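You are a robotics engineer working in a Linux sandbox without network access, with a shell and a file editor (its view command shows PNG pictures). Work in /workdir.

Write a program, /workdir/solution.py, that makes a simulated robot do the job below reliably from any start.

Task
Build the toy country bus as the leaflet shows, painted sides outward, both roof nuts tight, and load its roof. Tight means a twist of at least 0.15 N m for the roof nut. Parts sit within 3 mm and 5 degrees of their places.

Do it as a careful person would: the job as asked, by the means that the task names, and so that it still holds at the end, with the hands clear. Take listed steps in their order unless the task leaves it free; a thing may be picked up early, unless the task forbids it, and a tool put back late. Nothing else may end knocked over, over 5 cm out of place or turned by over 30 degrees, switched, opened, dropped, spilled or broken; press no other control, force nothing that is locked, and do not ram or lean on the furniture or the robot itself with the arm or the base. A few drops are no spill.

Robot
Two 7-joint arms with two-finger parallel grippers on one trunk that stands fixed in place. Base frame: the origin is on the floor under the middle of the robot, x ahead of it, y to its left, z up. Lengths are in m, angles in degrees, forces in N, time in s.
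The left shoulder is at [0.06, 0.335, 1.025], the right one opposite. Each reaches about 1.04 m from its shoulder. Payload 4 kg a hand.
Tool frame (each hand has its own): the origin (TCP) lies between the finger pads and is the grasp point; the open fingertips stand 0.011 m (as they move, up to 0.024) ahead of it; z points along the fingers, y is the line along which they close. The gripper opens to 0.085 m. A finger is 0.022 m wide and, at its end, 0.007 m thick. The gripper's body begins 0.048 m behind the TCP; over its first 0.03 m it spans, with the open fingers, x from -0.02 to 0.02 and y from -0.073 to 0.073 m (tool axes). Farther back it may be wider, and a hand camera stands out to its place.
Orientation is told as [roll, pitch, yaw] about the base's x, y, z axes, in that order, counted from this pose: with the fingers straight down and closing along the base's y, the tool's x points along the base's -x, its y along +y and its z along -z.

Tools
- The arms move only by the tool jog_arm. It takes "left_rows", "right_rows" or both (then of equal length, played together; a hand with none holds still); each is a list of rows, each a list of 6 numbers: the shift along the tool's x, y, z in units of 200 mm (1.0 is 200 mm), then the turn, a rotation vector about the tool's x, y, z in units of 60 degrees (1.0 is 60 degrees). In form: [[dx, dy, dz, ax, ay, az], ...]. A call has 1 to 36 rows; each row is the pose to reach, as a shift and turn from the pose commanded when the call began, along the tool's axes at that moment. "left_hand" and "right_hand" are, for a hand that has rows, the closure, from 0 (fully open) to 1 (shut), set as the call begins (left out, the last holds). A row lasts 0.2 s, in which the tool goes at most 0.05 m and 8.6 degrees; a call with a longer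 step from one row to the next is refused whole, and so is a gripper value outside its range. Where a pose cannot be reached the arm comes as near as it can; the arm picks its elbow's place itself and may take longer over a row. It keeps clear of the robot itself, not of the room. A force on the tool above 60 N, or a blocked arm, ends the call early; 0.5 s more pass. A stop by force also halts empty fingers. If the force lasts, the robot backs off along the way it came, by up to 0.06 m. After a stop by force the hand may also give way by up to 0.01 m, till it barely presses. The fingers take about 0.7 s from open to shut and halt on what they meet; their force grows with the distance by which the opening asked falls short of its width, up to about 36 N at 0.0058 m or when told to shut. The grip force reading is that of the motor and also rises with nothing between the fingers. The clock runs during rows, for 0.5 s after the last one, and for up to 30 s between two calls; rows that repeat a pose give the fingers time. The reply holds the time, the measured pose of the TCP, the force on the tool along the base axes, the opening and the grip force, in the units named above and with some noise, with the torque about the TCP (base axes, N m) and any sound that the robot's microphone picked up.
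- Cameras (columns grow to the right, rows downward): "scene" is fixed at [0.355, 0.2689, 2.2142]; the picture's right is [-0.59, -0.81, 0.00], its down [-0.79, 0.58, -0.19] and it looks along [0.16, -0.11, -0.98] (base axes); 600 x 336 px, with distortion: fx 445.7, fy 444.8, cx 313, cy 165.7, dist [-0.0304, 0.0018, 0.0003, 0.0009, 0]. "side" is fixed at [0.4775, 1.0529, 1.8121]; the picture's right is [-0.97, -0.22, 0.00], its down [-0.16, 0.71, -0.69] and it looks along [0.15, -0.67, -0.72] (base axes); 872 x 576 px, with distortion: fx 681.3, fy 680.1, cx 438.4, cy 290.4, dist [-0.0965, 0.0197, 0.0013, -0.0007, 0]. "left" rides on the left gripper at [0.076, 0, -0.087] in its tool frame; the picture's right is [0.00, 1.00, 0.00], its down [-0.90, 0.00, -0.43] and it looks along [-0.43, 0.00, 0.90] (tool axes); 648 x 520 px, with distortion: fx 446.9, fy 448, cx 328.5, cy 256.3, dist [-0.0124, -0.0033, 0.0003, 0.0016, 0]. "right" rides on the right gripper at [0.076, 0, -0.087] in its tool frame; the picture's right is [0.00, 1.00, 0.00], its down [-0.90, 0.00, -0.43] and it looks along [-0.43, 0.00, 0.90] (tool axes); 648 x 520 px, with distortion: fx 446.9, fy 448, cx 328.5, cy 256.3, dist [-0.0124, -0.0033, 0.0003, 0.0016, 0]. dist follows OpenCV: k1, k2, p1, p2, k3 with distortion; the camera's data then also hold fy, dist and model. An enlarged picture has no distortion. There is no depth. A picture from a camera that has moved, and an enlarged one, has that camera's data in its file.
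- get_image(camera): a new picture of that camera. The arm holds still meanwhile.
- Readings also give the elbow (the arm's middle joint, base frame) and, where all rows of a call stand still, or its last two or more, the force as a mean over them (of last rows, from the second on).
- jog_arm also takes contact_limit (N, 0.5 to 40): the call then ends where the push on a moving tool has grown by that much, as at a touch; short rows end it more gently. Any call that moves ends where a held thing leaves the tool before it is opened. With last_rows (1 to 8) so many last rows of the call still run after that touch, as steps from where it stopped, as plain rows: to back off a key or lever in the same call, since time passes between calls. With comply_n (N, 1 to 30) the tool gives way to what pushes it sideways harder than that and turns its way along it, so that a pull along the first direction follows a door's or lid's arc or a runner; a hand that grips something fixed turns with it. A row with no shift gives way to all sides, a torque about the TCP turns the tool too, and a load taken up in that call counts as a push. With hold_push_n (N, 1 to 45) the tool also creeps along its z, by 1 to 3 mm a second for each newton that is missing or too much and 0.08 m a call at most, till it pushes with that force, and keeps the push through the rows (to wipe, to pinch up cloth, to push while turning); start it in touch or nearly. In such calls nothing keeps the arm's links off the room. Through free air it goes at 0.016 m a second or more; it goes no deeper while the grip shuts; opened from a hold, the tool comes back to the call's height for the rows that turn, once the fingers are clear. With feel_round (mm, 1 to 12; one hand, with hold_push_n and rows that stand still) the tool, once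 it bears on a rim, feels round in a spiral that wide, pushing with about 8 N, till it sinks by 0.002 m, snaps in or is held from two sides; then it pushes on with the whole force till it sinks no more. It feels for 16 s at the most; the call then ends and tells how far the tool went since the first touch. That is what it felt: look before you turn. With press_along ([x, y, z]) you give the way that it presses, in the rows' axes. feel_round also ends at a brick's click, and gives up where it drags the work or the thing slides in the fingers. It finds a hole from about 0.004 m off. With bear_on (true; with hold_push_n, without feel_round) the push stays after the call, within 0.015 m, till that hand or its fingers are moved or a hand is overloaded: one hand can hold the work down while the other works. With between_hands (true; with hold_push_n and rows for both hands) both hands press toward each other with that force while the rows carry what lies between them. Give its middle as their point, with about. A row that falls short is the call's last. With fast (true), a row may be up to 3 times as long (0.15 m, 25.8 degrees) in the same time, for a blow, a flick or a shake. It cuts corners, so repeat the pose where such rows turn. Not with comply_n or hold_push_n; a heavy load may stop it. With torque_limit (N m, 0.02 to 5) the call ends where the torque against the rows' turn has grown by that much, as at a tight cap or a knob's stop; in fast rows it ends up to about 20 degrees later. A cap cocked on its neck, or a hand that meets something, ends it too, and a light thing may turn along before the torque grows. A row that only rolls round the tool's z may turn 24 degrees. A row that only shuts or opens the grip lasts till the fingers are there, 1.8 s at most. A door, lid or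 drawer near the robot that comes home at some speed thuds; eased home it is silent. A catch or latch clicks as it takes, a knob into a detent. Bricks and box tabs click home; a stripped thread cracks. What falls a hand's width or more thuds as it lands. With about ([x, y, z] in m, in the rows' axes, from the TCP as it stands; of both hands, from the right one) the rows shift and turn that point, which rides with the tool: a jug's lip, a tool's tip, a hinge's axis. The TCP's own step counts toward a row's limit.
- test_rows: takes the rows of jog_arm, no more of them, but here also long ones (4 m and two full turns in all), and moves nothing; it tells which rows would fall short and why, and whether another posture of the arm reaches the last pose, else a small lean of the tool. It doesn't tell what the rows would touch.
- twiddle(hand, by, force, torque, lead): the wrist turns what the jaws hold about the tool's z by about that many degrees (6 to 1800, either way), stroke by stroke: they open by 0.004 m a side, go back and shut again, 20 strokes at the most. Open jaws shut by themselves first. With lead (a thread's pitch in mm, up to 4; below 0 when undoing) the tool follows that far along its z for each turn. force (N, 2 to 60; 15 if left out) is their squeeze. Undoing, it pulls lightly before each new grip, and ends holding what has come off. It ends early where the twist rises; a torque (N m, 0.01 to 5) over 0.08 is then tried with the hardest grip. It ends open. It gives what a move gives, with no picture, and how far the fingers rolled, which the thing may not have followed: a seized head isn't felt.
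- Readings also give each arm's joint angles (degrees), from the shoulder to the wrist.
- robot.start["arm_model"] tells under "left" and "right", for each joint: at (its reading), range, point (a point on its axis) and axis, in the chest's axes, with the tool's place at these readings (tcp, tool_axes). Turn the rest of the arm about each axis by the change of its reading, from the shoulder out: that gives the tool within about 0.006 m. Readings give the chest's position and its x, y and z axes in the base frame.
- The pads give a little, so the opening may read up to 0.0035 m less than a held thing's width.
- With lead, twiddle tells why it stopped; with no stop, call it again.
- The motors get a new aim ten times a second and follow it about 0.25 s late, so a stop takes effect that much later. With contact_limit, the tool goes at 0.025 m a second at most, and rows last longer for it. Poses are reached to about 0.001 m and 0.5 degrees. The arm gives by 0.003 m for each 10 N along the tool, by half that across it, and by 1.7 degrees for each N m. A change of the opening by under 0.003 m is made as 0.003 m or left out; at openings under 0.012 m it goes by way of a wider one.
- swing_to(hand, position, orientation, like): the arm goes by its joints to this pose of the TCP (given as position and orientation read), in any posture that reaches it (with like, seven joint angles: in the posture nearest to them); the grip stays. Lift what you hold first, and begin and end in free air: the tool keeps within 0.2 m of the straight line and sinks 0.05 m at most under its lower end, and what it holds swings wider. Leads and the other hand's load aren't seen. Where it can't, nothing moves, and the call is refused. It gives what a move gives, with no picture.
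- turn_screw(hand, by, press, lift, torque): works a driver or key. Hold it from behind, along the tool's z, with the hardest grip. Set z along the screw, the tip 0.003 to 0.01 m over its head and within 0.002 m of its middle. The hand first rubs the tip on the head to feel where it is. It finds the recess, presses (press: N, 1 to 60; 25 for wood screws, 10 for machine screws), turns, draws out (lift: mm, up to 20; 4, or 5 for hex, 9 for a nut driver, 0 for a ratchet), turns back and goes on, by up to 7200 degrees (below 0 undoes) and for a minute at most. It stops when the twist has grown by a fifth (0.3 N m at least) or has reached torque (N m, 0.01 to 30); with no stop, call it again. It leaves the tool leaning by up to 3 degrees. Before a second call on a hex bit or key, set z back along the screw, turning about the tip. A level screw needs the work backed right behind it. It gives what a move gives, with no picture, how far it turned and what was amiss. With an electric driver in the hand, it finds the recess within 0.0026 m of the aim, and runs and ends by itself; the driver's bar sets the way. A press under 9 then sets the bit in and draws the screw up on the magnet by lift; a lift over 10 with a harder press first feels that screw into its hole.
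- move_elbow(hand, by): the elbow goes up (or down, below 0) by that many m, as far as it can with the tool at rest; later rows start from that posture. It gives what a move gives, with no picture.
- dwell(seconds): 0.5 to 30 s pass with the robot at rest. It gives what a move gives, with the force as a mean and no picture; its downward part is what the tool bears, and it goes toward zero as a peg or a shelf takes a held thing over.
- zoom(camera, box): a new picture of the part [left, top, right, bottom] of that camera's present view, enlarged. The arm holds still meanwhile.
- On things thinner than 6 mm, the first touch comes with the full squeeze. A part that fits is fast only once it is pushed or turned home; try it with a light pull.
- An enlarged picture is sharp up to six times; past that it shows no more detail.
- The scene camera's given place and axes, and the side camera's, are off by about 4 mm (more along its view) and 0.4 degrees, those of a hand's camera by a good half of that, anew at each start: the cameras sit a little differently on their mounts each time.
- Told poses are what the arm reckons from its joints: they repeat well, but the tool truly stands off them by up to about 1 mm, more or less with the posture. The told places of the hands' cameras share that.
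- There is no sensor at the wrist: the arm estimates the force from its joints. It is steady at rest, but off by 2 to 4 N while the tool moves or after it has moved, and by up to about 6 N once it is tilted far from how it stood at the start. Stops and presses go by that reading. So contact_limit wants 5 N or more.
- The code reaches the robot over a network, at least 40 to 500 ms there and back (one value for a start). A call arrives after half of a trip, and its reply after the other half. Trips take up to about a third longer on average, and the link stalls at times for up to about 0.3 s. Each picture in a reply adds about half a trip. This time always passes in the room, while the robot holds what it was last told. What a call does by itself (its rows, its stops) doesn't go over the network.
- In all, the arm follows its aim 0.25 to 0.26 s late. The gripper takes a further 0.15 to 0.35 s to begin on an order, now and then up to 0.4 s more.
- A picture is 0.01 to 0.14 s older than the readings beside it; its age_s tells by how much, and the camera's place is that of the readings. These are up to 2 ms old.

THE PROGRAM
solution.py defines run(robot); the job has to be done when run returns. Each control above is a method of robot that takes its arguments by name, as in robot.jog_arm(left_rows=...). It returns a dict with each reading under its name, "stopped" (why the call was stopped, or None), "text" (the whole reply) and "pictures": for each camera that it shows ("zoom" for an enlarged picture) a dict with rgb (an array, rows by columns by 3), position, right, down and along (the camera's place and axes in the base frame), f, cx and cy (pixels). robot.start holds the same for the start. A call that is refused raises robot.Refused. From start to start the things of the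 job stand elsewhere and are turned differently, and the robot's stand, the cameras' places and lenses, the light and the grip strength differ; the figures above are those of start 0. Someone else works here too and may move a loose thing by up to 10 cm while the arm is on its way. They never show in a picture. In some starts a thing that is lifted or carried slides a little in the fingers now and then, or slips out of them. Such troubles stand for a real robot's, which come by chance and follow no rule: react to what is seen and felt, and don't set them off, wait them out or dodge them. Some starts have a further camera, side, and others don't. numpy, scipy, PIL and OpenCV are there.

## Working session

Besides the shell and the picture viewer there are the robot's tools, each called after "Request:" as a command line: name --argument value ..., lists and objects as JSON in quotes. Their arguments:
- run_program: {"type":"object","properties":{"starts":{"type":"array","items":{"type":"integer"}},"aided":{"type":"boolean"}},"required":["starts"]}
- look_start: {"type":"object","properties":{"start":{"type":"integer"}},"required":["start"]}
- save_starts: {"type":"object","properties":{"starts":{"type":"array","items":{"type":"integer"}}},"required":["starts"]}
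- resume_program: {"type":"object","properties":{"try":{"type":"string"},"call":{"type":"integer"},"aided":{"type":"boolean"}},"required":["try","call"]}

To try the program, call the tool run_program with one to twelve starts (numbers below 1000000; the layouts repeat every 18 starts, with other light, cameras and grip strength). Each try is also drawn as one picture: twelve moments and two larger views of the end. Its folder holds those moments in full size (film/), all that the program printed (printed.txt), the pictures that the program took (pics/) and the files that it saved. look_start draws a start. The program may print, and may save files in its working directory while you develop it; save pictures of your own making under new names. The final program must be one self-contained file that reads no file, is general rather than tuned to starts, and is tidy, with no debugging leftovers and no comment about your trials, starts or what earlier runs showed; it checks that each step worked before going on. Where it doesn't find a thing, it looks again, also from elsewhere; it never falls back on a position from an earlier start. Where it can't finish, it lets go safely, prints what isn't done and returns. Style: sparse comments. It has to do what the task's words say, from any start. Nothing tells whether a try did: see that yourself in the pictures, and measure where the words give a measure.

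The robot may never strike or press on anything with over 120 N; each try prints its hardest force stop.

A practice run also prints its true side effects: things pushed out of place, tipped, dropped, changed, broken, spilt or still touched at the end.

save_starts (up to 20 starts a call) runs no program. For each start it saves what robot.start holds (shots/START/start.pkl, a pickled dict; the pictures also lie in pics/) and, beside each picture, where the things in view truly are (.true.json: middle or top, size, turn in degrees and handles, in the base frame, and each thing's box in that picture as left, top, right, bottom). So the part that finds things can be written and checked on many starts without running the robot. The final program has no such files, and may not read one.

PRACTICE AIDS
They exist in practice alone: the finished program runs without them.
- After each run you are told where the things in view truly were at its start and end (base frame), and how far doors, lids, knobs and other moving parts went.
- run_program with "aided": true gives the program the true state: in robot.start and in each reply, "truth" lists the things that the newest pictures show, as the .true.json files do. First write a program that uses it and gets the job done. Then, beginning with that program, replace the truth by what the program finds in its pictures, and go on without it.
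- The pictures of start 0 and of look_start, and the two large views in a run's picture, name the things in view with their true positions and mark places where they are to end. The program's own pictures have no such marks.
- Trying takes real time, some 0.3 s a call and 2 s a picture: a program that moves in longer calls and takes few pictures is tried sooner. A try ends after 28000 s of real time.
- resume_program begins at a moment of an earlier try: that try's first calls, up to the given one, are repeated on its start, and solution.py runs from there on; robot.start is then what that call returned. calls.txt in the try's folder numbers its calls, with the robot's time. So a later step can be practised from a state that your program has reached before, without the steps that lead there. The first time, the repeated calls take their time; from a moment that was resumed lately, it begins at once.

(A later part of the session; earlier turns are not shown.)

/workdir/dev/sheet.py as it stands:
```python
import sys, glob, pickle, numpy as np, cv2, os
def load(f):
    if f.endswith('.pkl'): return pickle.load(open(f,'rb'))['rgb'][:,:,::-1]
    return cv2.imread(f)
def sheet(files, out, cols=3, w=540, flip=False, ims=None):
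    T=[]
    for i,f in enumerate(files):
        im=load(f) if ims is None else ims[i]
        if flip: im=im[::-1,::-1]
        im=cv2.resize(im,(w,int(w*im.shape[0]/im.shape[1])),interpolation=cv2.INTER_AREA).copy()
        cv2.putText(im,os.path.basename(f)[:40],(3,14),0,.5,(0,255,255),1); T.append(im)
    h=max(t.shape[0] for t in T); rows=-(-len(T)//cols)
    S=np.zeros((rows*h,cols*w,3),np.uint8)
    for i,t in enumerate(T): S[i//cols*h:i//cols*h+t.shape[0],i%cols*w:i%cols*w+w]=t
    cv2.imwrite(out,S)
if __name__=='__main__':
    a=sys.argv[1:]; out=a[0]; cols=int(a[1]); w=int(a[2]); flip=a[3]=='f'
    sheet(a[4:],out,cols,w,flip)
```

Request:
run_program --starts '[0]' --aided true

```text
start 0: the program ran to its end; ended at 121 s after 77 calls; force stops 0; side effects: none; picture: runs/009_start0/film.png
truly, at the start (base frame, m): bus chassis middle [0.777, 0.073, 0.769], turned -92.0 degrees; radiator grille middle [0.589, 0.514, 0.761], turned -86.0 degrees; bus bonnet middle [0.646, 0.225, 0.76], turned -118.0 degrees; windscreen frame middle [0.598, 0.46, 0.792], turned -77.0 degrees; bus tailboard middle [0.593, 0.385, 0.792], turned -94.0 degrees; green bus seat middle [0.627, -0.077, 0.765], turned -86.0 degrees; orange bus seat middle [0.586, -0.228, 0.765], turned -84.0 degrees; purple bus seat middle [0.614, -0.153, 0.765], turned -116.0 degrees; teal bus seat middle [0.581, -0.297, 0.765], turned -73.0 degrees; bus side board middle [0.578, 0.141, 0.751], turned -91.0 degrees; bus side board middle [0.614, 0.07, 0.751], turned -89.0 degrees; bus roof middle [0.772, 0.416, 0.751], turned -99.0 degrees; roof crest middle [0.586, 0.32, 0.751], turned -56.0 degrees; bus ladder middle [0.569, -0.371, 0.792], turned -86.0 degrees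; toy coffee sack middle [0.696, -0.144, 0.755], turned -81.0 degrees; toy orange load middle [0.671, -0.236, 0.754], turned -100.0 degrees
truly, at the end (base frame, m): bus chassis middle [0.777, 0.072, 0.769], turned -93.0 degrees; radiator grille middle [0.589, 0.514, 0.761], turned -86.0 degrees; bus bonnet middle [0.646, 0.225, 0.76], turned -118.0 degrees; windscreen frame middle [0.598, 0.46, 0.792], turned -77.0 degrees; bus tailboard middle [0.593, 0.385, 0.792], turned -94.0 degrees; green bus seat middle [0.627, -0.077, 0.765], turned -86.0 degrees; orange bus seat middle [0.586, -0.228, 0.765], turned -84.0 degrees; purple bus seat middle [0.774, 0.008, 0.809], turned -93.0 degrees; teal bus seat middle [0.581, -0.297, 0.765], turned -73.0 degrees; bus side board middle [0.578, 0.141, 0.751], turned -91.0 degrees; bus side board middle [0.614, 0.07, 0.751], turned -89.0 degrees; bus roof middle [0.772, 0.416, 0.751], turned -99.0 degrees; roof crest middle [0.586, 0.32, 0.751], turned -56.0 degrees; bus ladder middle [0.569, -0.371, 0.792], turned -86.0 degrees; toy coffee sack middle [0.696, -0.144, 0.755], turned -81.0 degrees; toy orange load middle [0.671, -0.236, 0.754], turned -100.0 degrees
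d): the force on the tool changed by as much as was asked; the commanded pose now lies on the row's line, as far along as the tool got ["stopped in row 8 (right hand): the force on the tool changed by as much as was asked; the commanded pose now lies on the row's line, as far along as the tool got"]
F [-1.9, -0.9, -1.6] [-0.26, 0.11, -0.08]
r t 94.3 err [1.  0.2 2.3] [0.  0.2 0.1] q [29.6, 63.4, -7.7, 41.9, 24.9, 56.1, -44.8] F [-3.8, 0.3, 0.5] w 0.0081 35.6  
r t 96.3 err [1.  0.1 0.6] [ 0.1 -0.   0.1] q [29.6, 62.9, -7.7, 41.9, 24.9, 56.4, -44.6] F [0.5, 0.1, -2.9] w 0.0081 35.6  
r t 97.6 err [1.1 0.  0.7] [ 0.1 -0.   0.1] q [29.6, 62.7, -7.9, 40.5, 24.6, 57.9, -43.9] F [-1.2, 0.7, -1.2] w 0.0081 35.8  
r t 100.6 err [ 2.2  0.3 11.4] [ 0.4 -0.2  0.1] q [29.6, 63.3, -7.5, 41.6, 24.7, 55.9, -44.5] F [-1.5, -0.5, 10.0] w 0.0081 35.6  
r grip 0.02 -> 0.02 0.1 F [0.5, 1.0, -0.6] 102.2 
r t 103.4 err [ 1.2 -0.3  0.2] [-0.1  0.   0.1] q [29.8, 61.5, -7.8, 37.6, 23.8, 61.7, -42.3] F [0.4, 1.0, -0.7] w 0.02 0.1  
--- drag
r t 104.6 err [ 1.2 -0.5 -0.3] [-0.2 -0.1 -0. ] q [36.9, 68.9, -6.5, 19.7, 23.2, 73.0, -43.8] F [0.6, 0.2, -0.9] w 0.0596 0.0  
r t 107.2 err [ 1.2 -0.6 -0.1] [-0.1 -0.1  0.1] q [36.6, 70.7, -5.3, 29.4, 23.7, 62.0, -47.7] F [-0.5, 1.3, -1.3] w 0.0596 0.1  
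r t 109.1 err [ 1.4 -0.1 -0.4] [-0.1 -0.1  0.1] q [36.7, 71.6, -5.1, 30.2, 23.8, 60.5, -48.3] F [0.4, 1.0, -1.2] w 0.0596 0.0  
r grip 0 -> 0.0 26.0 F [1.0, 2.7, 0.9] 110.7 
r t 111.8 err [1.1 3.8 1.5] [ 0.2 -0.4  0.1] q [35.9, 69.3, -4.8, 35.3, 24.1, 57.3, -49.0] F [0.9, 2.8, 0.3] w 0.0 26.1 stopped in row 3 (right hand): the held thing left the tool; the commanded pose is now the measured one ['stopped in row 3 (right hand): the held thing left the tool; the commanded pose is now the measured one']
r t 113.5 err [ 0.2 -1.5  1.4] [ 0.1 -0.  -0.1] q [36.6, 71.0, -4.9, 31.2, 23.6, 60.0, -48.6] F [-1.3, -1.9, 1.5] w 0.0 26.1  
r t 115.3 err [ 1.6 -0.4  1.5] [ 0.3 -0.2 -0. ] q [37.1, 68.9, -4.5, 36.2, 24.0, 57.3, -50.4] F [2.1, 0.4, 2.3] w 0.0 25.9  
r t 117.1 err [-0.6  0.3 -0.2] [0.3 0.1 0.1] q [37.8, 66.9, -4.1, 40.8, 24.2, 55.2, -52.1] F [0.5, 2.3, -0.2] w 0.0 26.2  
r t 118.5 err [ 0.3 -0.2  0.6] [ 0.2  0.1 -0.2] q [36.7, 66.0, -5.4, 42.8, 24.5, 53.0, -48.3] F [0.5, 0.8, 0.2] w 0.0 26.4  
r grip 0.06 -> 0.0599 0.8 F [1.2, 1.8, -1.2] 120.2 
r t 121.3 err [-0.6  0.6 -0.3] [ 0.   0.2 -0.1] q [37.9, 63.5, -4.8, 33.6, 22.6, 65.6, -48.1] F [-1.3, 0.9, -0.5] w 0.0599 0.0  
real 145.35345029830933
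```

```bash
cd /workdir && R=$(ls -d runs/* | tail -1); sed 's/ q \[[^]]*\]//; s/\[.stops so far.*//; s/\[.stopped.*//' $R/printed.txt | cut -c1-230; python3 dev/sheet.py v/a.png 3 540 n $R/{held,hover,placed,pinch,pinch2}.pkl
```

```text
[[ 2.22044605e-16  1.00000000e+00  0.00000000e+00]
 [ 9.06307787e-01 -2.01240755e-16  4.22618262e-01]
 [ 4.22618262e-01 -9.38401050e-17 -9.06307787e-01]]
r t 12.7 err [-0.5 -0.3 -0.6] [-0.  -0.1  0.1] F [0.5, 2.1, -1.3] w 0.0248 0.3  
r grip 0 -> 0.0081 36.1 F [0.4, 2.2, -1.4] 14.1 
--- offset 0 0
r t 17.5 err [-0.7  0.5 -1. ] [-0.3  0.  -0.1] F [0.6, 0.3, -0.2] w 0.0081 36.1  
r t 19.7 err [-0.8  0.1 -0.7] [-0.3  0.  -0.2] F [-1.0, 0.3, -1.8] w 0.0081 35.6  
r t 22.1 err [0.1 0.8 0.8] [-0.1 -0.2 -0.1] F [2.5, 3.4, 0.0] w 0.0081 35.6  
F [2.5, 3.5, 0.0] [-0.13, -0.28, 0.03]
r t 24.8 err [0.1 0.9 5.7] [-0.  -0.2 -0.1] F [0.2, 2.4, 5.9] w 0.0081 35.2  
r t 26.9 err [-0.3  0.2 -1.5] [-0.2  0.  -0.1] F [2.0, 3.3, -1.9] w 0.0081 36.2  
r t 28.5 err [-0.1  0.8 -0.1] [-0.2 -0.1 -0.1] F [0.2, 2.0, -1.7] w 0.0081 36.0  
--- offset 1.2 0
r t 29.7 err [-0.4 -0.1 -0.4] [-0.3  0.  -0.2] F [-0.2, 0.7, -0.5] w 0.0081 36.0  
r t 31.9 err [-0.3  0.9  0.9] [-0.  -0.1 -0.1] F [0.3, 3.4, -0.5] w 0.0081 36.0  
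F [0.2, 3.3, -0.6] [-0.09, -0.3, 0.26]
r t 34.7 err [0.2 1.  5.8] [-0.  -0.3 -0.1] F [1.1, 2.4, 3.5] w 0.0081 35.7  
r t 36.8 err [-0.4  0.9 -1.9] [-0.1  0.  -0.1] F [1.8, 2.9, -1.6] w 0.0081 35.6  
r t 38.4 err [ 0.   0.5 -0.1] [-0.3  0.  -0.2] F [0.9, 0.3, -1.4] w 0.0081 35.4  
--- offset 0 1.2
r t 39.6 err [-0.5  0.4  0. ] [-0.3  0.  -0.2] F [0.6, 1.0, -1.3] w 0.0081 35.8  
r t 41.8 err [-0.8  0.4  8.9] [-0.3 -0.3 -0.2] F [0.0, 0.3, -0.8] w 0.0081 36.0 stopped in row 8 (right hand): the force on the tool changed by as much as was asked; the commanded pose now lies on the row's line, as far along as t
F [0.3, 1.2, -1.0] [-0.32, -0.03, -0.06]
r t 44.6 err [ 0.2 -0.4  5.3] [ 0.1 -0.1  0.3] F [-1.9, -0.4, 3.6] w 0.0081 36.0  
r t 46.6 err [ 0.7  0.  -0.4] [0.1 0.1 0.3] F [-0.4, 0.3, -3.2] w 0.0081 36.1  
r t 47.9 err [ 0.2 -0.5  0.4] [0.1 0.1 0.3] F [-0.1, 1.2, -2.1] w 0.0081 35.8  
--- offset -1.2 0
r t 49.1 err [ 0.6 -0.6  0.1] [0.1 0.1 0.3] F [0.4, 0.8, -0.8] w 0.0081 35.7  
r t 51.2 err [ 1.2 -0.2  9.9] [0.1 0.1 0.3] F [-1.0, 0.1, 1.3] w 0.0081 35.6 stopped in row 7 (right hand): the force on the tool changed by as much as was asked; the commanded pose now lies on the row's line, as far along as the 
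F [-0.3, 0.9, -0.1] [-0.3, -0.26, -0.18]
r t 54.0 err [-0.2  0.3  4.7] [ 0.2 -0.2  0.2] F [-1.7, 0.2, 4.5] w 0.0081 36.0  
r t 56.0 err [-1.2  0.1  0. ] [ 0.1  0.5 -0.2] F [0.3, 1.5, -2.1] w 0.0081 35.8  
r t 57.2 err [-1.   0.3  0. ] [ 0.1  0.4 -0.2] F [0.1, 2.4, -3.6] w 0.0081 35.5  
--- offset 0 -1.2
r t 58.5 err [-1.2 -0.4 -0.4] [ 0.1  0.5 -0.2] F [-1.4, 2.1, -1.9] w 0.0081 35.6  
r t 60.7 err [ 0.1 -0.3  0.8] [ 0.1  0.1 -0.3] F [3.3, -0.1, 0.9] w 0.0081 36.2  
F [3.7, -0.4, 1.4] [-0.2, -0.17, 0.03]
r t 63.5 err [-0.  -0.3  5.6] [-0.  -0.1 -0.3] F [-0.1, -2.6, 7.3] w 0.0081 36.0  
r t 65.5 err [-0.5 -0.2 -1.9] [-0.1  0.4 -0.3] F [3.9, 0.5, -2.5] w 0.0081 36.3  
r t 67.1 err [-1.1 -0.1  0. ] [ 0.1  0.5 -0.2] F [-0.1, 0.3, -2.1] w 0.0081 35.7  
--- offset 2.4 0
r t 68.4 err [-1.  0.  0.] [ 0.1  0.5 -0.2] F [0.3, 1.0, -2.2] w 0.0081 35.5  
r t 70.6 err [-1.2  1.1  0.8] [ 0.5  0.2 -0.1] F [-0.1, 4.1, -0.4] w 0.0081 35.7  
F [-0.2, 4.1, -0.1] [-0.16, -0.12, 0.07]
r t 73.3 err [-1.3  1.2  5.6] [ 0.5 -0.  -0.1] F [-2.6, 2.8, 4.1] w 0.0081 35.8  
r t 75.3 err [-1.3  1.1 -1.8] [ 0.5  0.3 -0.2] F [0.4, 3.8, -2.2] w 0.0081 35.8  
r t 77.0 err [-0.9 -0.6 -0.3] [ 0.2  0.3 -0.2] F [-0.2, 1.5, -2.4] w 0.0081 35.8  
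--- offset 0 2.4
r t 78.2 err [-1.   0.5 -0.1] [ 0.2  0.3 -0.2] F [0.5, 0.8, -2.3] w 0.0081 35.7  
r t 80.3 err [-0.9  0.6  9.8] [ 0.2  0.2 -0.2] F [0.9, 1.2, 0.9] w 0.0081 35.0 stopped in row 7 (right hand): the force on the tool changed by as much as was asked; the commanded pose now lies on the row's line, as far along as th
F [-0.3, 2.0, -0.6] [-0.43, -0.28, -0.08]
r t 83.1 err [ 0.3 -0.5  4.7] [ 0.2 -0.1  0.1] F [-0.3, 1.8, 4.8] w 0.0081 35.8  
r t 85.1 err [-0.2 -1.  -0.6] [ 0.1 -0.   0.1] F [1.3, 2.0, -1.5] w 0.0081 36.1  
r t 86.3 err [-0.6 -0.6 -0.5] [ 0.1 -0.   0.1] F [0.8, 0.5, -1.3] w 0.0081 35.1  
--- offset 0 0
r t 87.2 err [-0.7 -1.4 -1.4] [0.  0.1 0.2] F [0.1, 1.0, -2.4] w 0.0081 35.8  
r t 89.2 err [-0.3 -0.7 -0.3] [ 0.1 -0.   0.1] F [0.6, 0.6, -1.3] w 0.0081 35.7  
r t 91.5 err [-1.5 -0.7  8. ] [0.  0.2 0.1] F [0.0, 0.0, -2.2] w 0.0081 35.5 stopped in row 8 (right hand): the force on the tool changed by as much as was asked; the commanded pose now lies on the row's line, as far along as the 
F [-1.9, -0.9, -1.6] [-0.26, 0.11, -0.08]
r t 94.3 err [1.  0.2 2.3] [0.  0.2 0.1] F [-3.8, 0.3, 0.5] w 0.0081 35.6  
r t 96.3 err [1.  0.1 0.6] [ 0.1 -0.   0.1] F [0.5, 0.1, -2.9] w 0.0081 35.6  
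r t 97.6 err [1.1 0.  0.7] [ 0.1 -0.   0.1] F [-1.2, 0.7, -1.2] w 0.0081 35.8  
r t 100.6 err [ 2.2  0.3 11.4] [ 0.4 -0.2  0.1] F [-1.5, -0.5, 10.0] w 0.0081 35.6  
r grip 0.02 -> 0.02 0.1 F [0.5, 1.0, -0.6] 102.2 
r t 103.4 err [ 1.2 -0.3  0.2] [-0.1  0.   0.1] F [0.4, 1.0, -0.7] w 0.02 0.1  
--- drag
r t 104.6 err [ 1.2 -0.5 -0.3] [-0.2 -0.1 -0. ] F [0.6, 0.2, -0.9] w 0.0596 0.0  
r t 107.2 err [ 1.2 -0.6 -0.1] [-0.1 -0.1  0.1] F [-0.5, 1.3, -1.3] w 0.0596 0.1  
r t 109.1 err [ 1.4 -0.1 -0.4] [-0.1 -0.1  0.1] F [0.4, 1.0, -1.2] w 0.0596 0.0  
r grip 0 -> 0.0 26.0 F [1.0, 2.7, 0.9] 110.7 
r t 111.8 err [1.1 3.8 1.5] [ 0.2 -0.4  0.1] F [0.9, 2.8, 0.3] w 0.0 26.1 stopped in row 3 (right hand): the held thing left the tool; the commanded pose is now the measured one 
r t 113.5 err [ 0.2 -1.5  1.4] [ 0.1 -0.  -0.1] F [-1.3, -1.9, 1.5] w 0.0 26.1  
r t 115.3 err [ 1.6 -0.4  1.5] [ 0.3 -0.2 -0. ] F [2.1, 0.4, 2.3] w 0.0 25.9  
r t 117.1 err [-0.6  0.3 -0.2] [0.3 0.1 0.1] F [0.5, 2.3, -0.2] w 0.0 26.2  
r t 118.5 err [ 0.3 -0.2  0.6] [ 0.2  0.1 -0.2] F [0.5, 0.8, 0.2] w 0.0 26.4  
r grip 0.06 -> 0.0599 0.8 F [1.2, 1.8, -1.2] 120.2 
r t 121.3 err [-0.6  0.6 -0.3] [ 0.   0.2 -0.1] F [-1.3, 0.9, -0.5] w 0.0599 0.0  
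real 145.35345029830933
```

View /workdir/v/a.png

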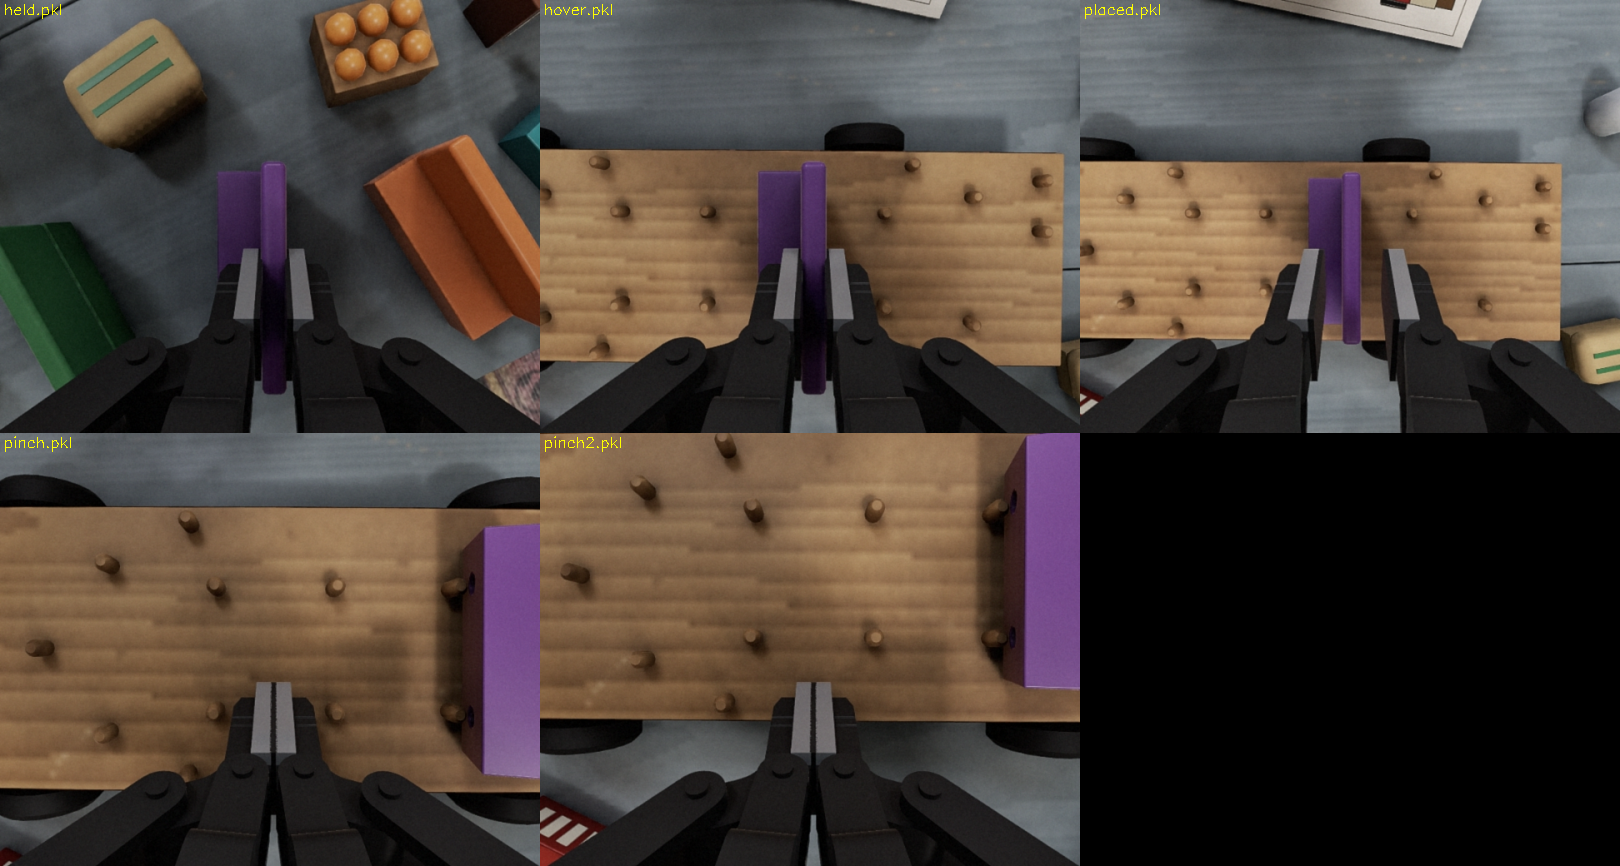

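```bash
mkdir -p /workdir/src && cd /workdir/src && cat > p0_head.py <<'EOF'
"""Builds the toy country bus: finds the parts with the hand cameras, fits them in the
leaflet's order, tightens the roof nuts and loads the roof."""
import itertools

import cv2
import numpy as np
from scipy.optimize import least_squares
from scipy.spatial import ConvexHull
from scipy.spatial.transform import Rotation

MM = 1e-3
UP = np.array([0.0, 0.0, 1.0])
HANDS = ('left', 'right')


# ---------------------------------------------------------------- frames

def unit(v):
    v = np.asarray(v, float)
    return v / np.maximum(np.linalg.norm(v, axis=-1, keepdims=True), 1e-12)


def frame(position=(0, 0, 0), axes=None):
    T = np.eye(4)
    T[:3, 3] = position
    if axes is not None:
        T[:3, :3] = axes
    return T


def turn(axis, degrees):
    return frame(axes=Rotation.from_euler(axis, degrees, degrees=True).as_matrix())


def upright(x, y, z, yaw):
    return frame((x, y, z)) @ turn('z', yaw)


def raised(T, height):
    return frame(height * UP) @ T


def inv(T):
    return frame(-T[:3, :3].T @ T[:3, 3], T[:3, :3].T)


def apply(T, points):
    return np.asarray(points) @ T[:3, :3].T + T[:3, 3]


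def twist(step):
    return frame(step[:3], Rotation.from_rotvec(step[3:]).as_matrix())


def untwist(T):
    return np.r_[T[:3, 3], Rotation.from_matrix(T[:3, :3]).as_rotvec()]


def gap(A, B):
    """Distance (m) and angle (degrees) between two poses."""
    step = untwist(inv(A) @ B)
    return np.linalg.norm(step[:3]), np.degrees(np.linalg.norm(step[3:]))


def yaw_of(T):
    return np.degrees(np.arctan2(T[1, 0], T[0, 0]))


def spread(mm, degrees):
    return np.r_[np.ones(3) * mm * MM, np.radians(np.ones(3) * degrees)]
EOF
cat > p1_shapes.py <<'EOF'


# ---------------------------------------------------------------- shapes (given in mm)

class Solid:
    """A convex piece. A decal is a flat patch of paint that faces one way."""

    def __init__(self, points, paint=None, bevel=0.0, decal=None):
        self.points = points = np.array(points, float) * MM
        self.paint, self.bevel, self.decal = paint, bevel * MM, decal
        hull = ConvexHull(points)
        self.planes, face = np.unique(hull.equations.round(6) + 0.0, axis=0, return_inverse=True)
        self.edges = [(*points[np.delete(corners, k)], self.planes[face[i], :3], self.planes[face[j], :3])
                      for i, corners in enumerate(hull.simplices)
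                      for k, j in enumerate(hull.neighbors[i]) if face[i] < face[j]]
        self.middle = (points.min(0) + points.max(0)) / 2
        self.radius = np.linalg.norm(points - self.middle, axis=1).max()


def box(x, y, z, paint=None, bevel=0.0, decal=None):
    x, y, z = [(-s, s) if np.isscalar(s) else s for s in (x, y, z)]
    return Solid(list(itertools.product(x, y, z)), paint, bevel, decal)


def lathe(centre, profile, paint=None, axis=2, sides=16, decal=None):
    """A body turned about an axis, from (place along the axis, radius) pairs."""
    angles = np.arange(sides) * 2 * np.pi / sides
    rings = [np.insert(np.c_[np.cos(angles), np.sin(angles)] * r + centre, axis, h, axis=1) for h, r in profile]
    return Solid(np.vstack(rings), paint, decal=decal)


def disc(centre, z, radius, paint):
    return lathe(centre, [(z, radius), (z + 0.05, radius)], paint, sides=20, decal=(0, 0, 1))


def peg(x, y, z):
    return lathe((x, y), [(z, 3), (z + 7.5, 3), (z + 9, 1.6)], 'peg', sides=12)


def stud(z):
    return lathe((0, 0), [(z, 2.95), (z + 13, 2.95), (z + 14, 2.0)], 'brass', sides=12)


class Shape:
    """Solids in a part's own frame: x to the bus's rear, z up, origin between its holes."""

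    def __init__(self, solids, spacing=2.5):
        self.solids = solids
        self.body = [s for s in solids if s.decal is None]
        self.points = np.vstack([s.points for s in self.body])
        self.middle = (self.points.min(0) + self.points.max(0)) / 2
        self.radius = np.linalg.norm(self.points - self.middle, axis=1).max()
        rows = []
        for solid in solids:
            for a, b, n1, n2 in solid.edges:
                length = np.linalg.norm(b - a)
                if solid.decal is not None:
                    if max(n1 @ solid.decal, n2 @ solid.decal) < 0.99:
                        continue
                    n1 = n2 = np.array(solid.decal, float)
                count = max(1, int(length / (spacing * MM)) - 1)
                inset = solid.bevel * (n1 + n2) / (1 + n1 @ n2)
                smooth = solid.decal is None and n1 @ n2 > 0.85
                for k in range(count):
                    rows.append(np.r_[a + (b - a) * (k + 1) / (count + 1) - inset, unit(b - a), n1, n2,
                                      solid.bevel, smooth, min(1.0, length / (spacing * MM))])
        self.edge = np.array(rows)

    def outline(self, eye):
        """Points, directions and weights of the edges that face an eye given in this frame."""
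        centre, along, n1, n2 = np.split(self.edge[:, :12], 4, axis=1)
        bevel, smooth, weight = self.edge[:, 12:].T
        ray = unit(eye - centre)
        face1, face2 = (ray * n1).sum(1), (ray * n2).sum(1)
        rim = (face1 > 0) != (face2 > 0)
        crease = (face1 > 0) & (face2 > 0) & (smooth == 0)
        outward = unit(np.cross(along, ray))
        outward *= np.sign((outward * (n1 + n2)).sum(1))[:, None]
        points = centre + bevel[:, None] * np.where(rim[:, None], outward, unit(n1 + n2))
        keep = (rim | crease) & (np.abs((along * ray).sum(1)) < 0.97)
        keep[keep] = ~hidden(self.body, points[keep], eye, -0.15 * MM)
        return points[keep], along[keep], (weight * np.where(crease & (bevel > 0), 0.3, 1.0))[keep]


def hidden(solids, points, eye, margin):
    """Which points have one of the solids between them and the eye."""
    ray = eye - points
    reach = unit(ray)
    blocked = np.zeros(len(points), bool)
    for solid in solids:
        offset = solid.middle - points
        miss = (offset ** 2).sum(1) - np.maximum((offset * reach).sum(1), 0) ** 2
        near = np.flatnonzero((miss < (solid.radius + 2 * abs(margin)) ** 2) & ~blocked)
        if len(near):
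            room = margin - solid.planes[:, 3] - points[near] @ solid.planes[:, :3].T
            rate = ray[near] @ solid.planes[:, :3].T
            t = room / np.where(np.abs(rate) < 1e-12, 1e-12, rate)
            enter = np.where(rate <= -1e-12, t, 0).max(1)
            leave = np.where(rate > -1e-12, t, 1).min(1)
            blocked[near] = enter < leave
    return blocked
EOF
cat > p2_models.py <<'EOF'


SEAT_X = dict(green=-45.5, orange=-3.5, purple=38.5, teal=80.5)
SCREEN_X, TAIL_X, BOARD_X, BOARD_Y = -84.5, 122.5, 19.0, 45.0
DECK = 50 * MM
DECK_PEGS = ([(-159, -20), (-159, 20), (-136, 0), (-109, 0), (156, 13), (156, 37)]
             + [(x, y) for x in (SCREEN_X, TAIL_X) for y in (-30, 30)]
             + [(x, y) for x in SEAT_X.values() for y in (-22, 22)]
             + [(BOARD_X + x, y) for x in (-74.8, 74.8) for y in (-BOARD_Y, BOARD_Y)])
ROOF_PEGS = [(-122, -25), (-122, 25), (-58, 22), (-34, 22), (-58, -22), (-34, -22),
             (2, 24), (26, 24), (12, -22), (66, 0)]
ROOF_HOLES = (-97.5, 109.5)


def seat(paint):
    return Shape([box(13, 37, (0, 16), paint, 0.5), box((5, 13), 37, (16, 50), paint, 1.5)])


def make_shapes():
    arch = [(28, 0), (28, 30), (20, 37), (10, 40), (0, 41)]
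    shapes = {
        'chassis': Shape(
            [box(168, 52, (-12, 0), 'wood'), box((-160, 150), 35, (-30, -12), 'black')]
            + [lathe((x, -26), [(s * 56, 21), (s * 58, 24), (s * 66, 24), (s * 68, 21)], 'black', axis=1, sides=24)
               for x in (-120, 75) for s in (-1, 1)]
            + [peg(x, y, 0) for x, y in DECK_PEGS], spacing=3.0),
        'bonnet': Shape([Solid([(x, s * y, z) for x in (-28, 28) for s in (-1, 1) for y, z in arch], 'red')]),
        'grille': Shape([box(7, 32, (0, 42), 'grey', 0.5), box((-17, -7), 45, (2, 12), 'black', 1.5)]
                        + [lathe((y, 28), [(-10, 5), (-7, 7)], 'yellow', axis=0) for y in (-22, 22)]),
        'windscreen': Shape(
            [box(8, 50, (0, 50), 'yellow', 0.5), box(7, 50, (82, 90), 'yellow', 1.0), stud(90),
             lathe((-24, 36), [(8, 12), (12, 12)], 'black', axis=0)]
            + [box(6, y, (50, 82), 'yellow', 1.0) for y in ((-50, -42), 3, (42, 50))]),
        'tailboard': Shape([box(8, 50, (0, 90), 'blue', 0.5), stud(90),
                            box((8, 8.05), 44, (10, 80), 'art', decal=(1, 0, 0))]),
        'board': Shape([box(93.5, 6, (0, 22), 'cream', 0.5),
                        box(92, (-6.05, -6), (1, 21), 'art', decal=(0, -1, 0))]),
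        'roof': Shape(
            [box(129.5, 56, (0, 7), 'cream')] + [box((-73, 87), y, (7, 23), 'red', 1.0) for y in ((-56, -51), (51, 56))]
            + [peg(x, y, 7) for x, y in ROOF_PEGS] + [disc((x, 0), 7, 3.75, 'black') for x in ROOF_HOLES], spacing=3.0),
        'nut': Shape([lathe((0, 0), [(0, 13), (11, 13)], 'brass', sides=24), disc((0, 0), 11, 3, 'black')]),
        'ladder': Shape([box(11, 20, (0, 12), 'red', 0.5)]
                        + [box(4, y, (12, 104), 'red', 1.0) for y in ((-19, -13), (13, 19))]
                        + [box(3, 13, (z - 2.5, z + 2.5), 'cream', 1.0) for z in (28, 50, 72, 94)]),
        'crest': Shape([box(6, 42, (0, 22), 'green', 0.5),
                        box((-6.05, -6), 40, (2, 20), 'art', decal=(-1, 0, 0))]),
        'wheel': Shape([lathe((0, 0), [(0, 22), (14, 22)], 'black', sides=24),
                        disc((0, 0), 14, 12, 'yellow'), disc((0, 0), 14.05, 3.5, 'black')]),
        'churn': Shape([lathe((0, 0), [(0, 13), (28, 13), (36, 8)], 'grey'),
                        lathe((0, 0), [(36, 9), (42, 9)], 'grey')]),
        'suitcase': Shape([box(24, 10, (0, 30), 'brown', 0.5)]
                          + [box(x, 10.3, (2, 30.3), 'cream') for x in ((-16, -12), (12, 16))]),
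        'oranges': Shape([box(21, 16, (0, 20), 'peg', 0.5)]
                         + [lathe((x, y), [(20, 5.6), (22, 6), (25, 5.2), (27.2, 3), (28, 0.5)], 'orange', sides=8)
                            for x in (-13, 0, 13) for y in (-7.5, 7.5)]),
        'sack': Shape([box(22, 15, (0, 12), 'tan', 0.5), box(24, 17, (11, 31), 'tan', 6.0)]
                      + [box(17, y, (31, 31.05), 'green', decal=(0, 0, 1)) for y in ((-6.5, -3.5), (3.5, 6.5))]),
    }
    shapes.update({f'{paint} seat': seat(paint) for paint in SEAT_X})
    return shapes


SHAPES = make_shapes()
EOF
cat > p3_fit.py <<'EOF'


# ---------------------------------------------------------------- pictures and edge fitting

class View:
    """A picture, freed of distortion, with its camera's pose and the things that may block it."""

    def __init__(self, picture, mount=np.eye(4)):
        self.rgb = picture['rgb']
        self.K = np.array([[picture['f'], 0, picture['cx']],
                           [0, picture.get('fy', picture['f']), picture['cy']], [0, 0, 1.0]])
        if 'dist' in picture:
            self.rgb = cv2.undistort(self.rgb, self.K, np.array(picture['dist'], float))
        axes = Rotation.from_matrix(np.c_[picture['right'], picture['down'], picture['along']])
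        self.told = frame(picture['position'], axes.as_matrix())
        self.pose = self.told @ mount
        self.size = np.array(self.rgb.shape[1::-1])
        self.tone = np.log(self.rgb.astype(np.float32) + 40)
        self.blockers = []

    @property
    def eye(self):
        return self.pose[:3, 3]

    def project(self, points):
        local = apply(inv(self.pose), points)
        return (local / np.maximum(local[..., 2:], 1e-3)) @ self.K[:2].T

    def cast(self, pixel, z):
        """Where a pixel's ray meets the level z."""
        ray = self.pose[:3, :3] @ np.linalg.solve(self.K, np.r_[pixel, 1])
        return self.eye + ray * (z - self.eye[2]) / min(ray[2], -1e-3)

    def sees(self, points, others=()):
        pixels = self.project(points)
        seen = ((pixels > 6) & (pixels < self.size - 7)).all(1)
        for shape, T in [*self.blockers, *others]:
            back = inv(T)
            seen[seen] = ~hidden(shape.body, apply(back, points[seen]), apply(back, self.eye), 0.0)
        return seen


class Profiles:
    """Edge strength across a shape's outline in one view, and how the outline moves with the pose."""

    def __init__(self, view, shape, T, basis, sigma, others):
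        points, along, weight = shape.outline(apply(inv(T), view.eye))
        points, along = apply(T, points), along @ T[:3, :3].T
        seen = view.sees(points, others)
        points, along, self.weight = points[seen], along[seen], weight[seen]
        self.points, self.count = points, len(points)
        if not self.count:
            return
        pixels = view.project(points)
        tangent = unit(view.project(points + 1e-4 * along) - pixels)
        normal = tangent @ np.array([[0, 1.0], [-1.0, 0]])
        shift = np.stack([((view.project(points + 1e-5 * axis) - pixels) * normal).sum(1) / 1e-5
                          for axis in basis[:3, :3].T], 1)
        self.J = np.c_[shift, np.cross(apply(inv(basis), points), shift)]
        self.doubt = np.median(np.linalg.norm(self.J * sigma, axis=1))
        self.step = max(0.5, self.doubt / 6)
        self.offsets = np.arange(-30, 31) * self.step
        tone = cv2.GaussianBlur(view.tone, (0, 0), max(0.7, self.step))
        lines = 0
        for slide in (-1.5, 0, 1.5):
            grid = (pixels + slide * tangent)[:, None] + self.offsets[None, :, None] * normal[:, None]
            lines = lines + cv2.remap(tone, grid.astype(np.float32), None, cv2.INTER_LINEAR,
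                                      borderMode=cv2.BORDER_REPLICATE) / 3
        slope = np.linalg.norm(np.gradient(lines, axis=1), axis=2) / self.step * max(1.0, self.step)
        strength = slope ** 2 / (slope ** 2 + 0.04 ** 2)
        left, mid, right = slope[:, :-2], slope[:, 1:-1], slope[:, 2:]
        peak = (mid > left) & (mid >= right)
        self.peaks = np.pad(np.where(peak, strength[:, 1:-1], 0), ((0, 0), (1, 1)))
        bend = np.minimum(left - 2 * mid + right, -1e-9)
        self.places = self.offsets + np.pad(np.where(peak, (left - right) / (2 * bend), 0), ((0, 0), (1, 1))) * self.step

    def score(self, steps):
        blurred = cv2.GaussianBlur(self.peaks.astype(np.float32), (13, 1), 1.6)
        index = np.clip(np.rint(steps @ self.J.T / self.step).astype(int) + 30, 0, 60)
        return np.minimum(blurred, 0.25)[np.arange(self.count), index] @ self.weight

    def pull(self, step, width):
        """For each sample, the offset to the edges near it and the trust in that."""
        miss = self.places - (self.J @ step)[:, None]
        share = self.peaks * np.exp(-0.5 * (miss / (width * self.step)) ** 2)
        total = share.sum(1)
        return (share * miss).sum(1) / np.maximum(total, 1e-9), total / (total + 0.15)


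def fit(shape, T, views, sigma, others=(), axes=None):
    """Moves the pose T until the shape's edges lie on those in the views.

    sigma is the doubt in T along and about the axes (the base's if left out).
    Returns the pose and the share of the outline that found an edge."""
    chance = np.random.default_rng(0)
    basis = frame(apply(T, shape.middle), axes)
    total, quality = np.zeros(6), 0.0
    for scale in (1.0, 0.35, 0.1, 0.0):
        now = basis @ twist(total) @ inv(basis) @ T
        centre = basis @ frame(total[:3])
        sets = [Profiles(view, shape, now, centre, sigma * scale, others) for view in views]
        sets = [s for s in sets if s.count > 4]
        if not sets:
            return T, 0.0
        step = np.zeros(6)
        if max(s.doubt for s in sets) > 0.8:
            steps = chance.normal(size=(2500, 6)) * sigma * scale
            steps[0] = 0
            step = steps[np.argmax(sum(s.score(steps) for s in sets))]
        for width in (3.0, 2.5, 2.0, 1.5, 1.5, 1.5):
            H, g = np.diag(sigma ** -2.0), -(total + step) / sigma ** 2
            for s in sets:
                miss, trust = s.pull(step, width)
                w = trust * s.weight / (2.5 * s.step) ** 2
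                H, g = H + s.J.T @ (s.J * w[:, None]), g + s.J.T @ (w * miss)
            step = step + np.linalg.solve(H, g)
        quality = sum(s.pull(step, 2.0)[1] @ s.weight for s in sets) / sum(s.weight.sum() for s in sets) / 0.87
        total = np.r_[total[:3] + step[:3], untwist(twist(step) @ twist(total))[3:]]
    return basis @ twist(total) @ inv(basis) @ T, quality
EOF
cd /workdir/dev && cat > lib.py <<'EOF'
import glob, pickle, json, os, sys, time
for _f in sorted(glob.glob('/workdir/src/p[0-9]*.py')):
    exec(compile(open(_f).read(), _f, 'exec'))
sys.path.insert(0,'/workdir/dev')
from sheet import sheet
def pk(f): return pickle.load(open(f,'rb'))
def loadpic(f):
    d=json.load(open(f[:-4]+'.json')); d={k:(np.array(v) if isinstance(v,list) else v) for k,v in d.items()}
    d['rgb']=cv2.imread(f)[:,:,::-1].copy(); return d
def overlay(view, items, scale=1.0, crop=None, others=()):
    im=cv2.resize(view.rgb[:,:,::-1],None,fx=scale,fy=scale,interpolation=cv2.INTER_CUBIC).copy(); allp=[]
    for shape,T in items:
        p,a,w=shape.outline(apply(inv(T),view.eye)); P=apply(T,p); P=P[view.sees(P,[o for o in others if o[1] is not T])]
        if len(P)==0: continue
        uv=(view.project(P)+0.5)*scale-0.5; allp.append(uv)
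        for u,v in uv: cv2.circle(im,(int(u*16),int(v*16)),16,(255,0,255),-1,cv2.LINE_AA,4)
    if crop and allp:
        uv=np.vstack(allp); c=(uv.min(0)+uv.max(0))/2; h=max(uv.max(0)-uv.min(0))/2+crop
        M=np.array([[1,0,h-c[0]],[0,1,h-c[1]]]); im=cv2.warpAffine(im,M,(int(2*h),int(2*h)))
    return im
EOF
cat > t1.py <<'EOF'
from lib import *
R='/workdir/runs/004_start0/'
T0=upright(0.777,0.073,0.79,-92)
ims=[]
for tag in 'AB':
    vs=[View(pk(R+f'{tag}_ch{i}.pkl')) for i in range(3)]
    t=time.time(); T,q=fit(SHAPES['chassis'],T0,vs,spread(3,0.5)); print(tag,untwist(inv(T0)@T).round(4),q,time.time()-t)
    ims+=[overlay(v,[(SHAPES['chassis'],T)]) for v in vs]
sheet(list('abcdef'),'/workdir/v/a.png',3,648,ims=ims)
EOF
python3 t1.py
```

```text
A [-0.0016  0.0012  0.0022 -0.0014 -0.0032 -0.007 ] 0.9063797111547973 0.2098088264465332
B [-0.0019 -0.0004  0.0023  0.0008  0.0019 -0.0075] 0.8174126781160753 0.15842056274414062
```

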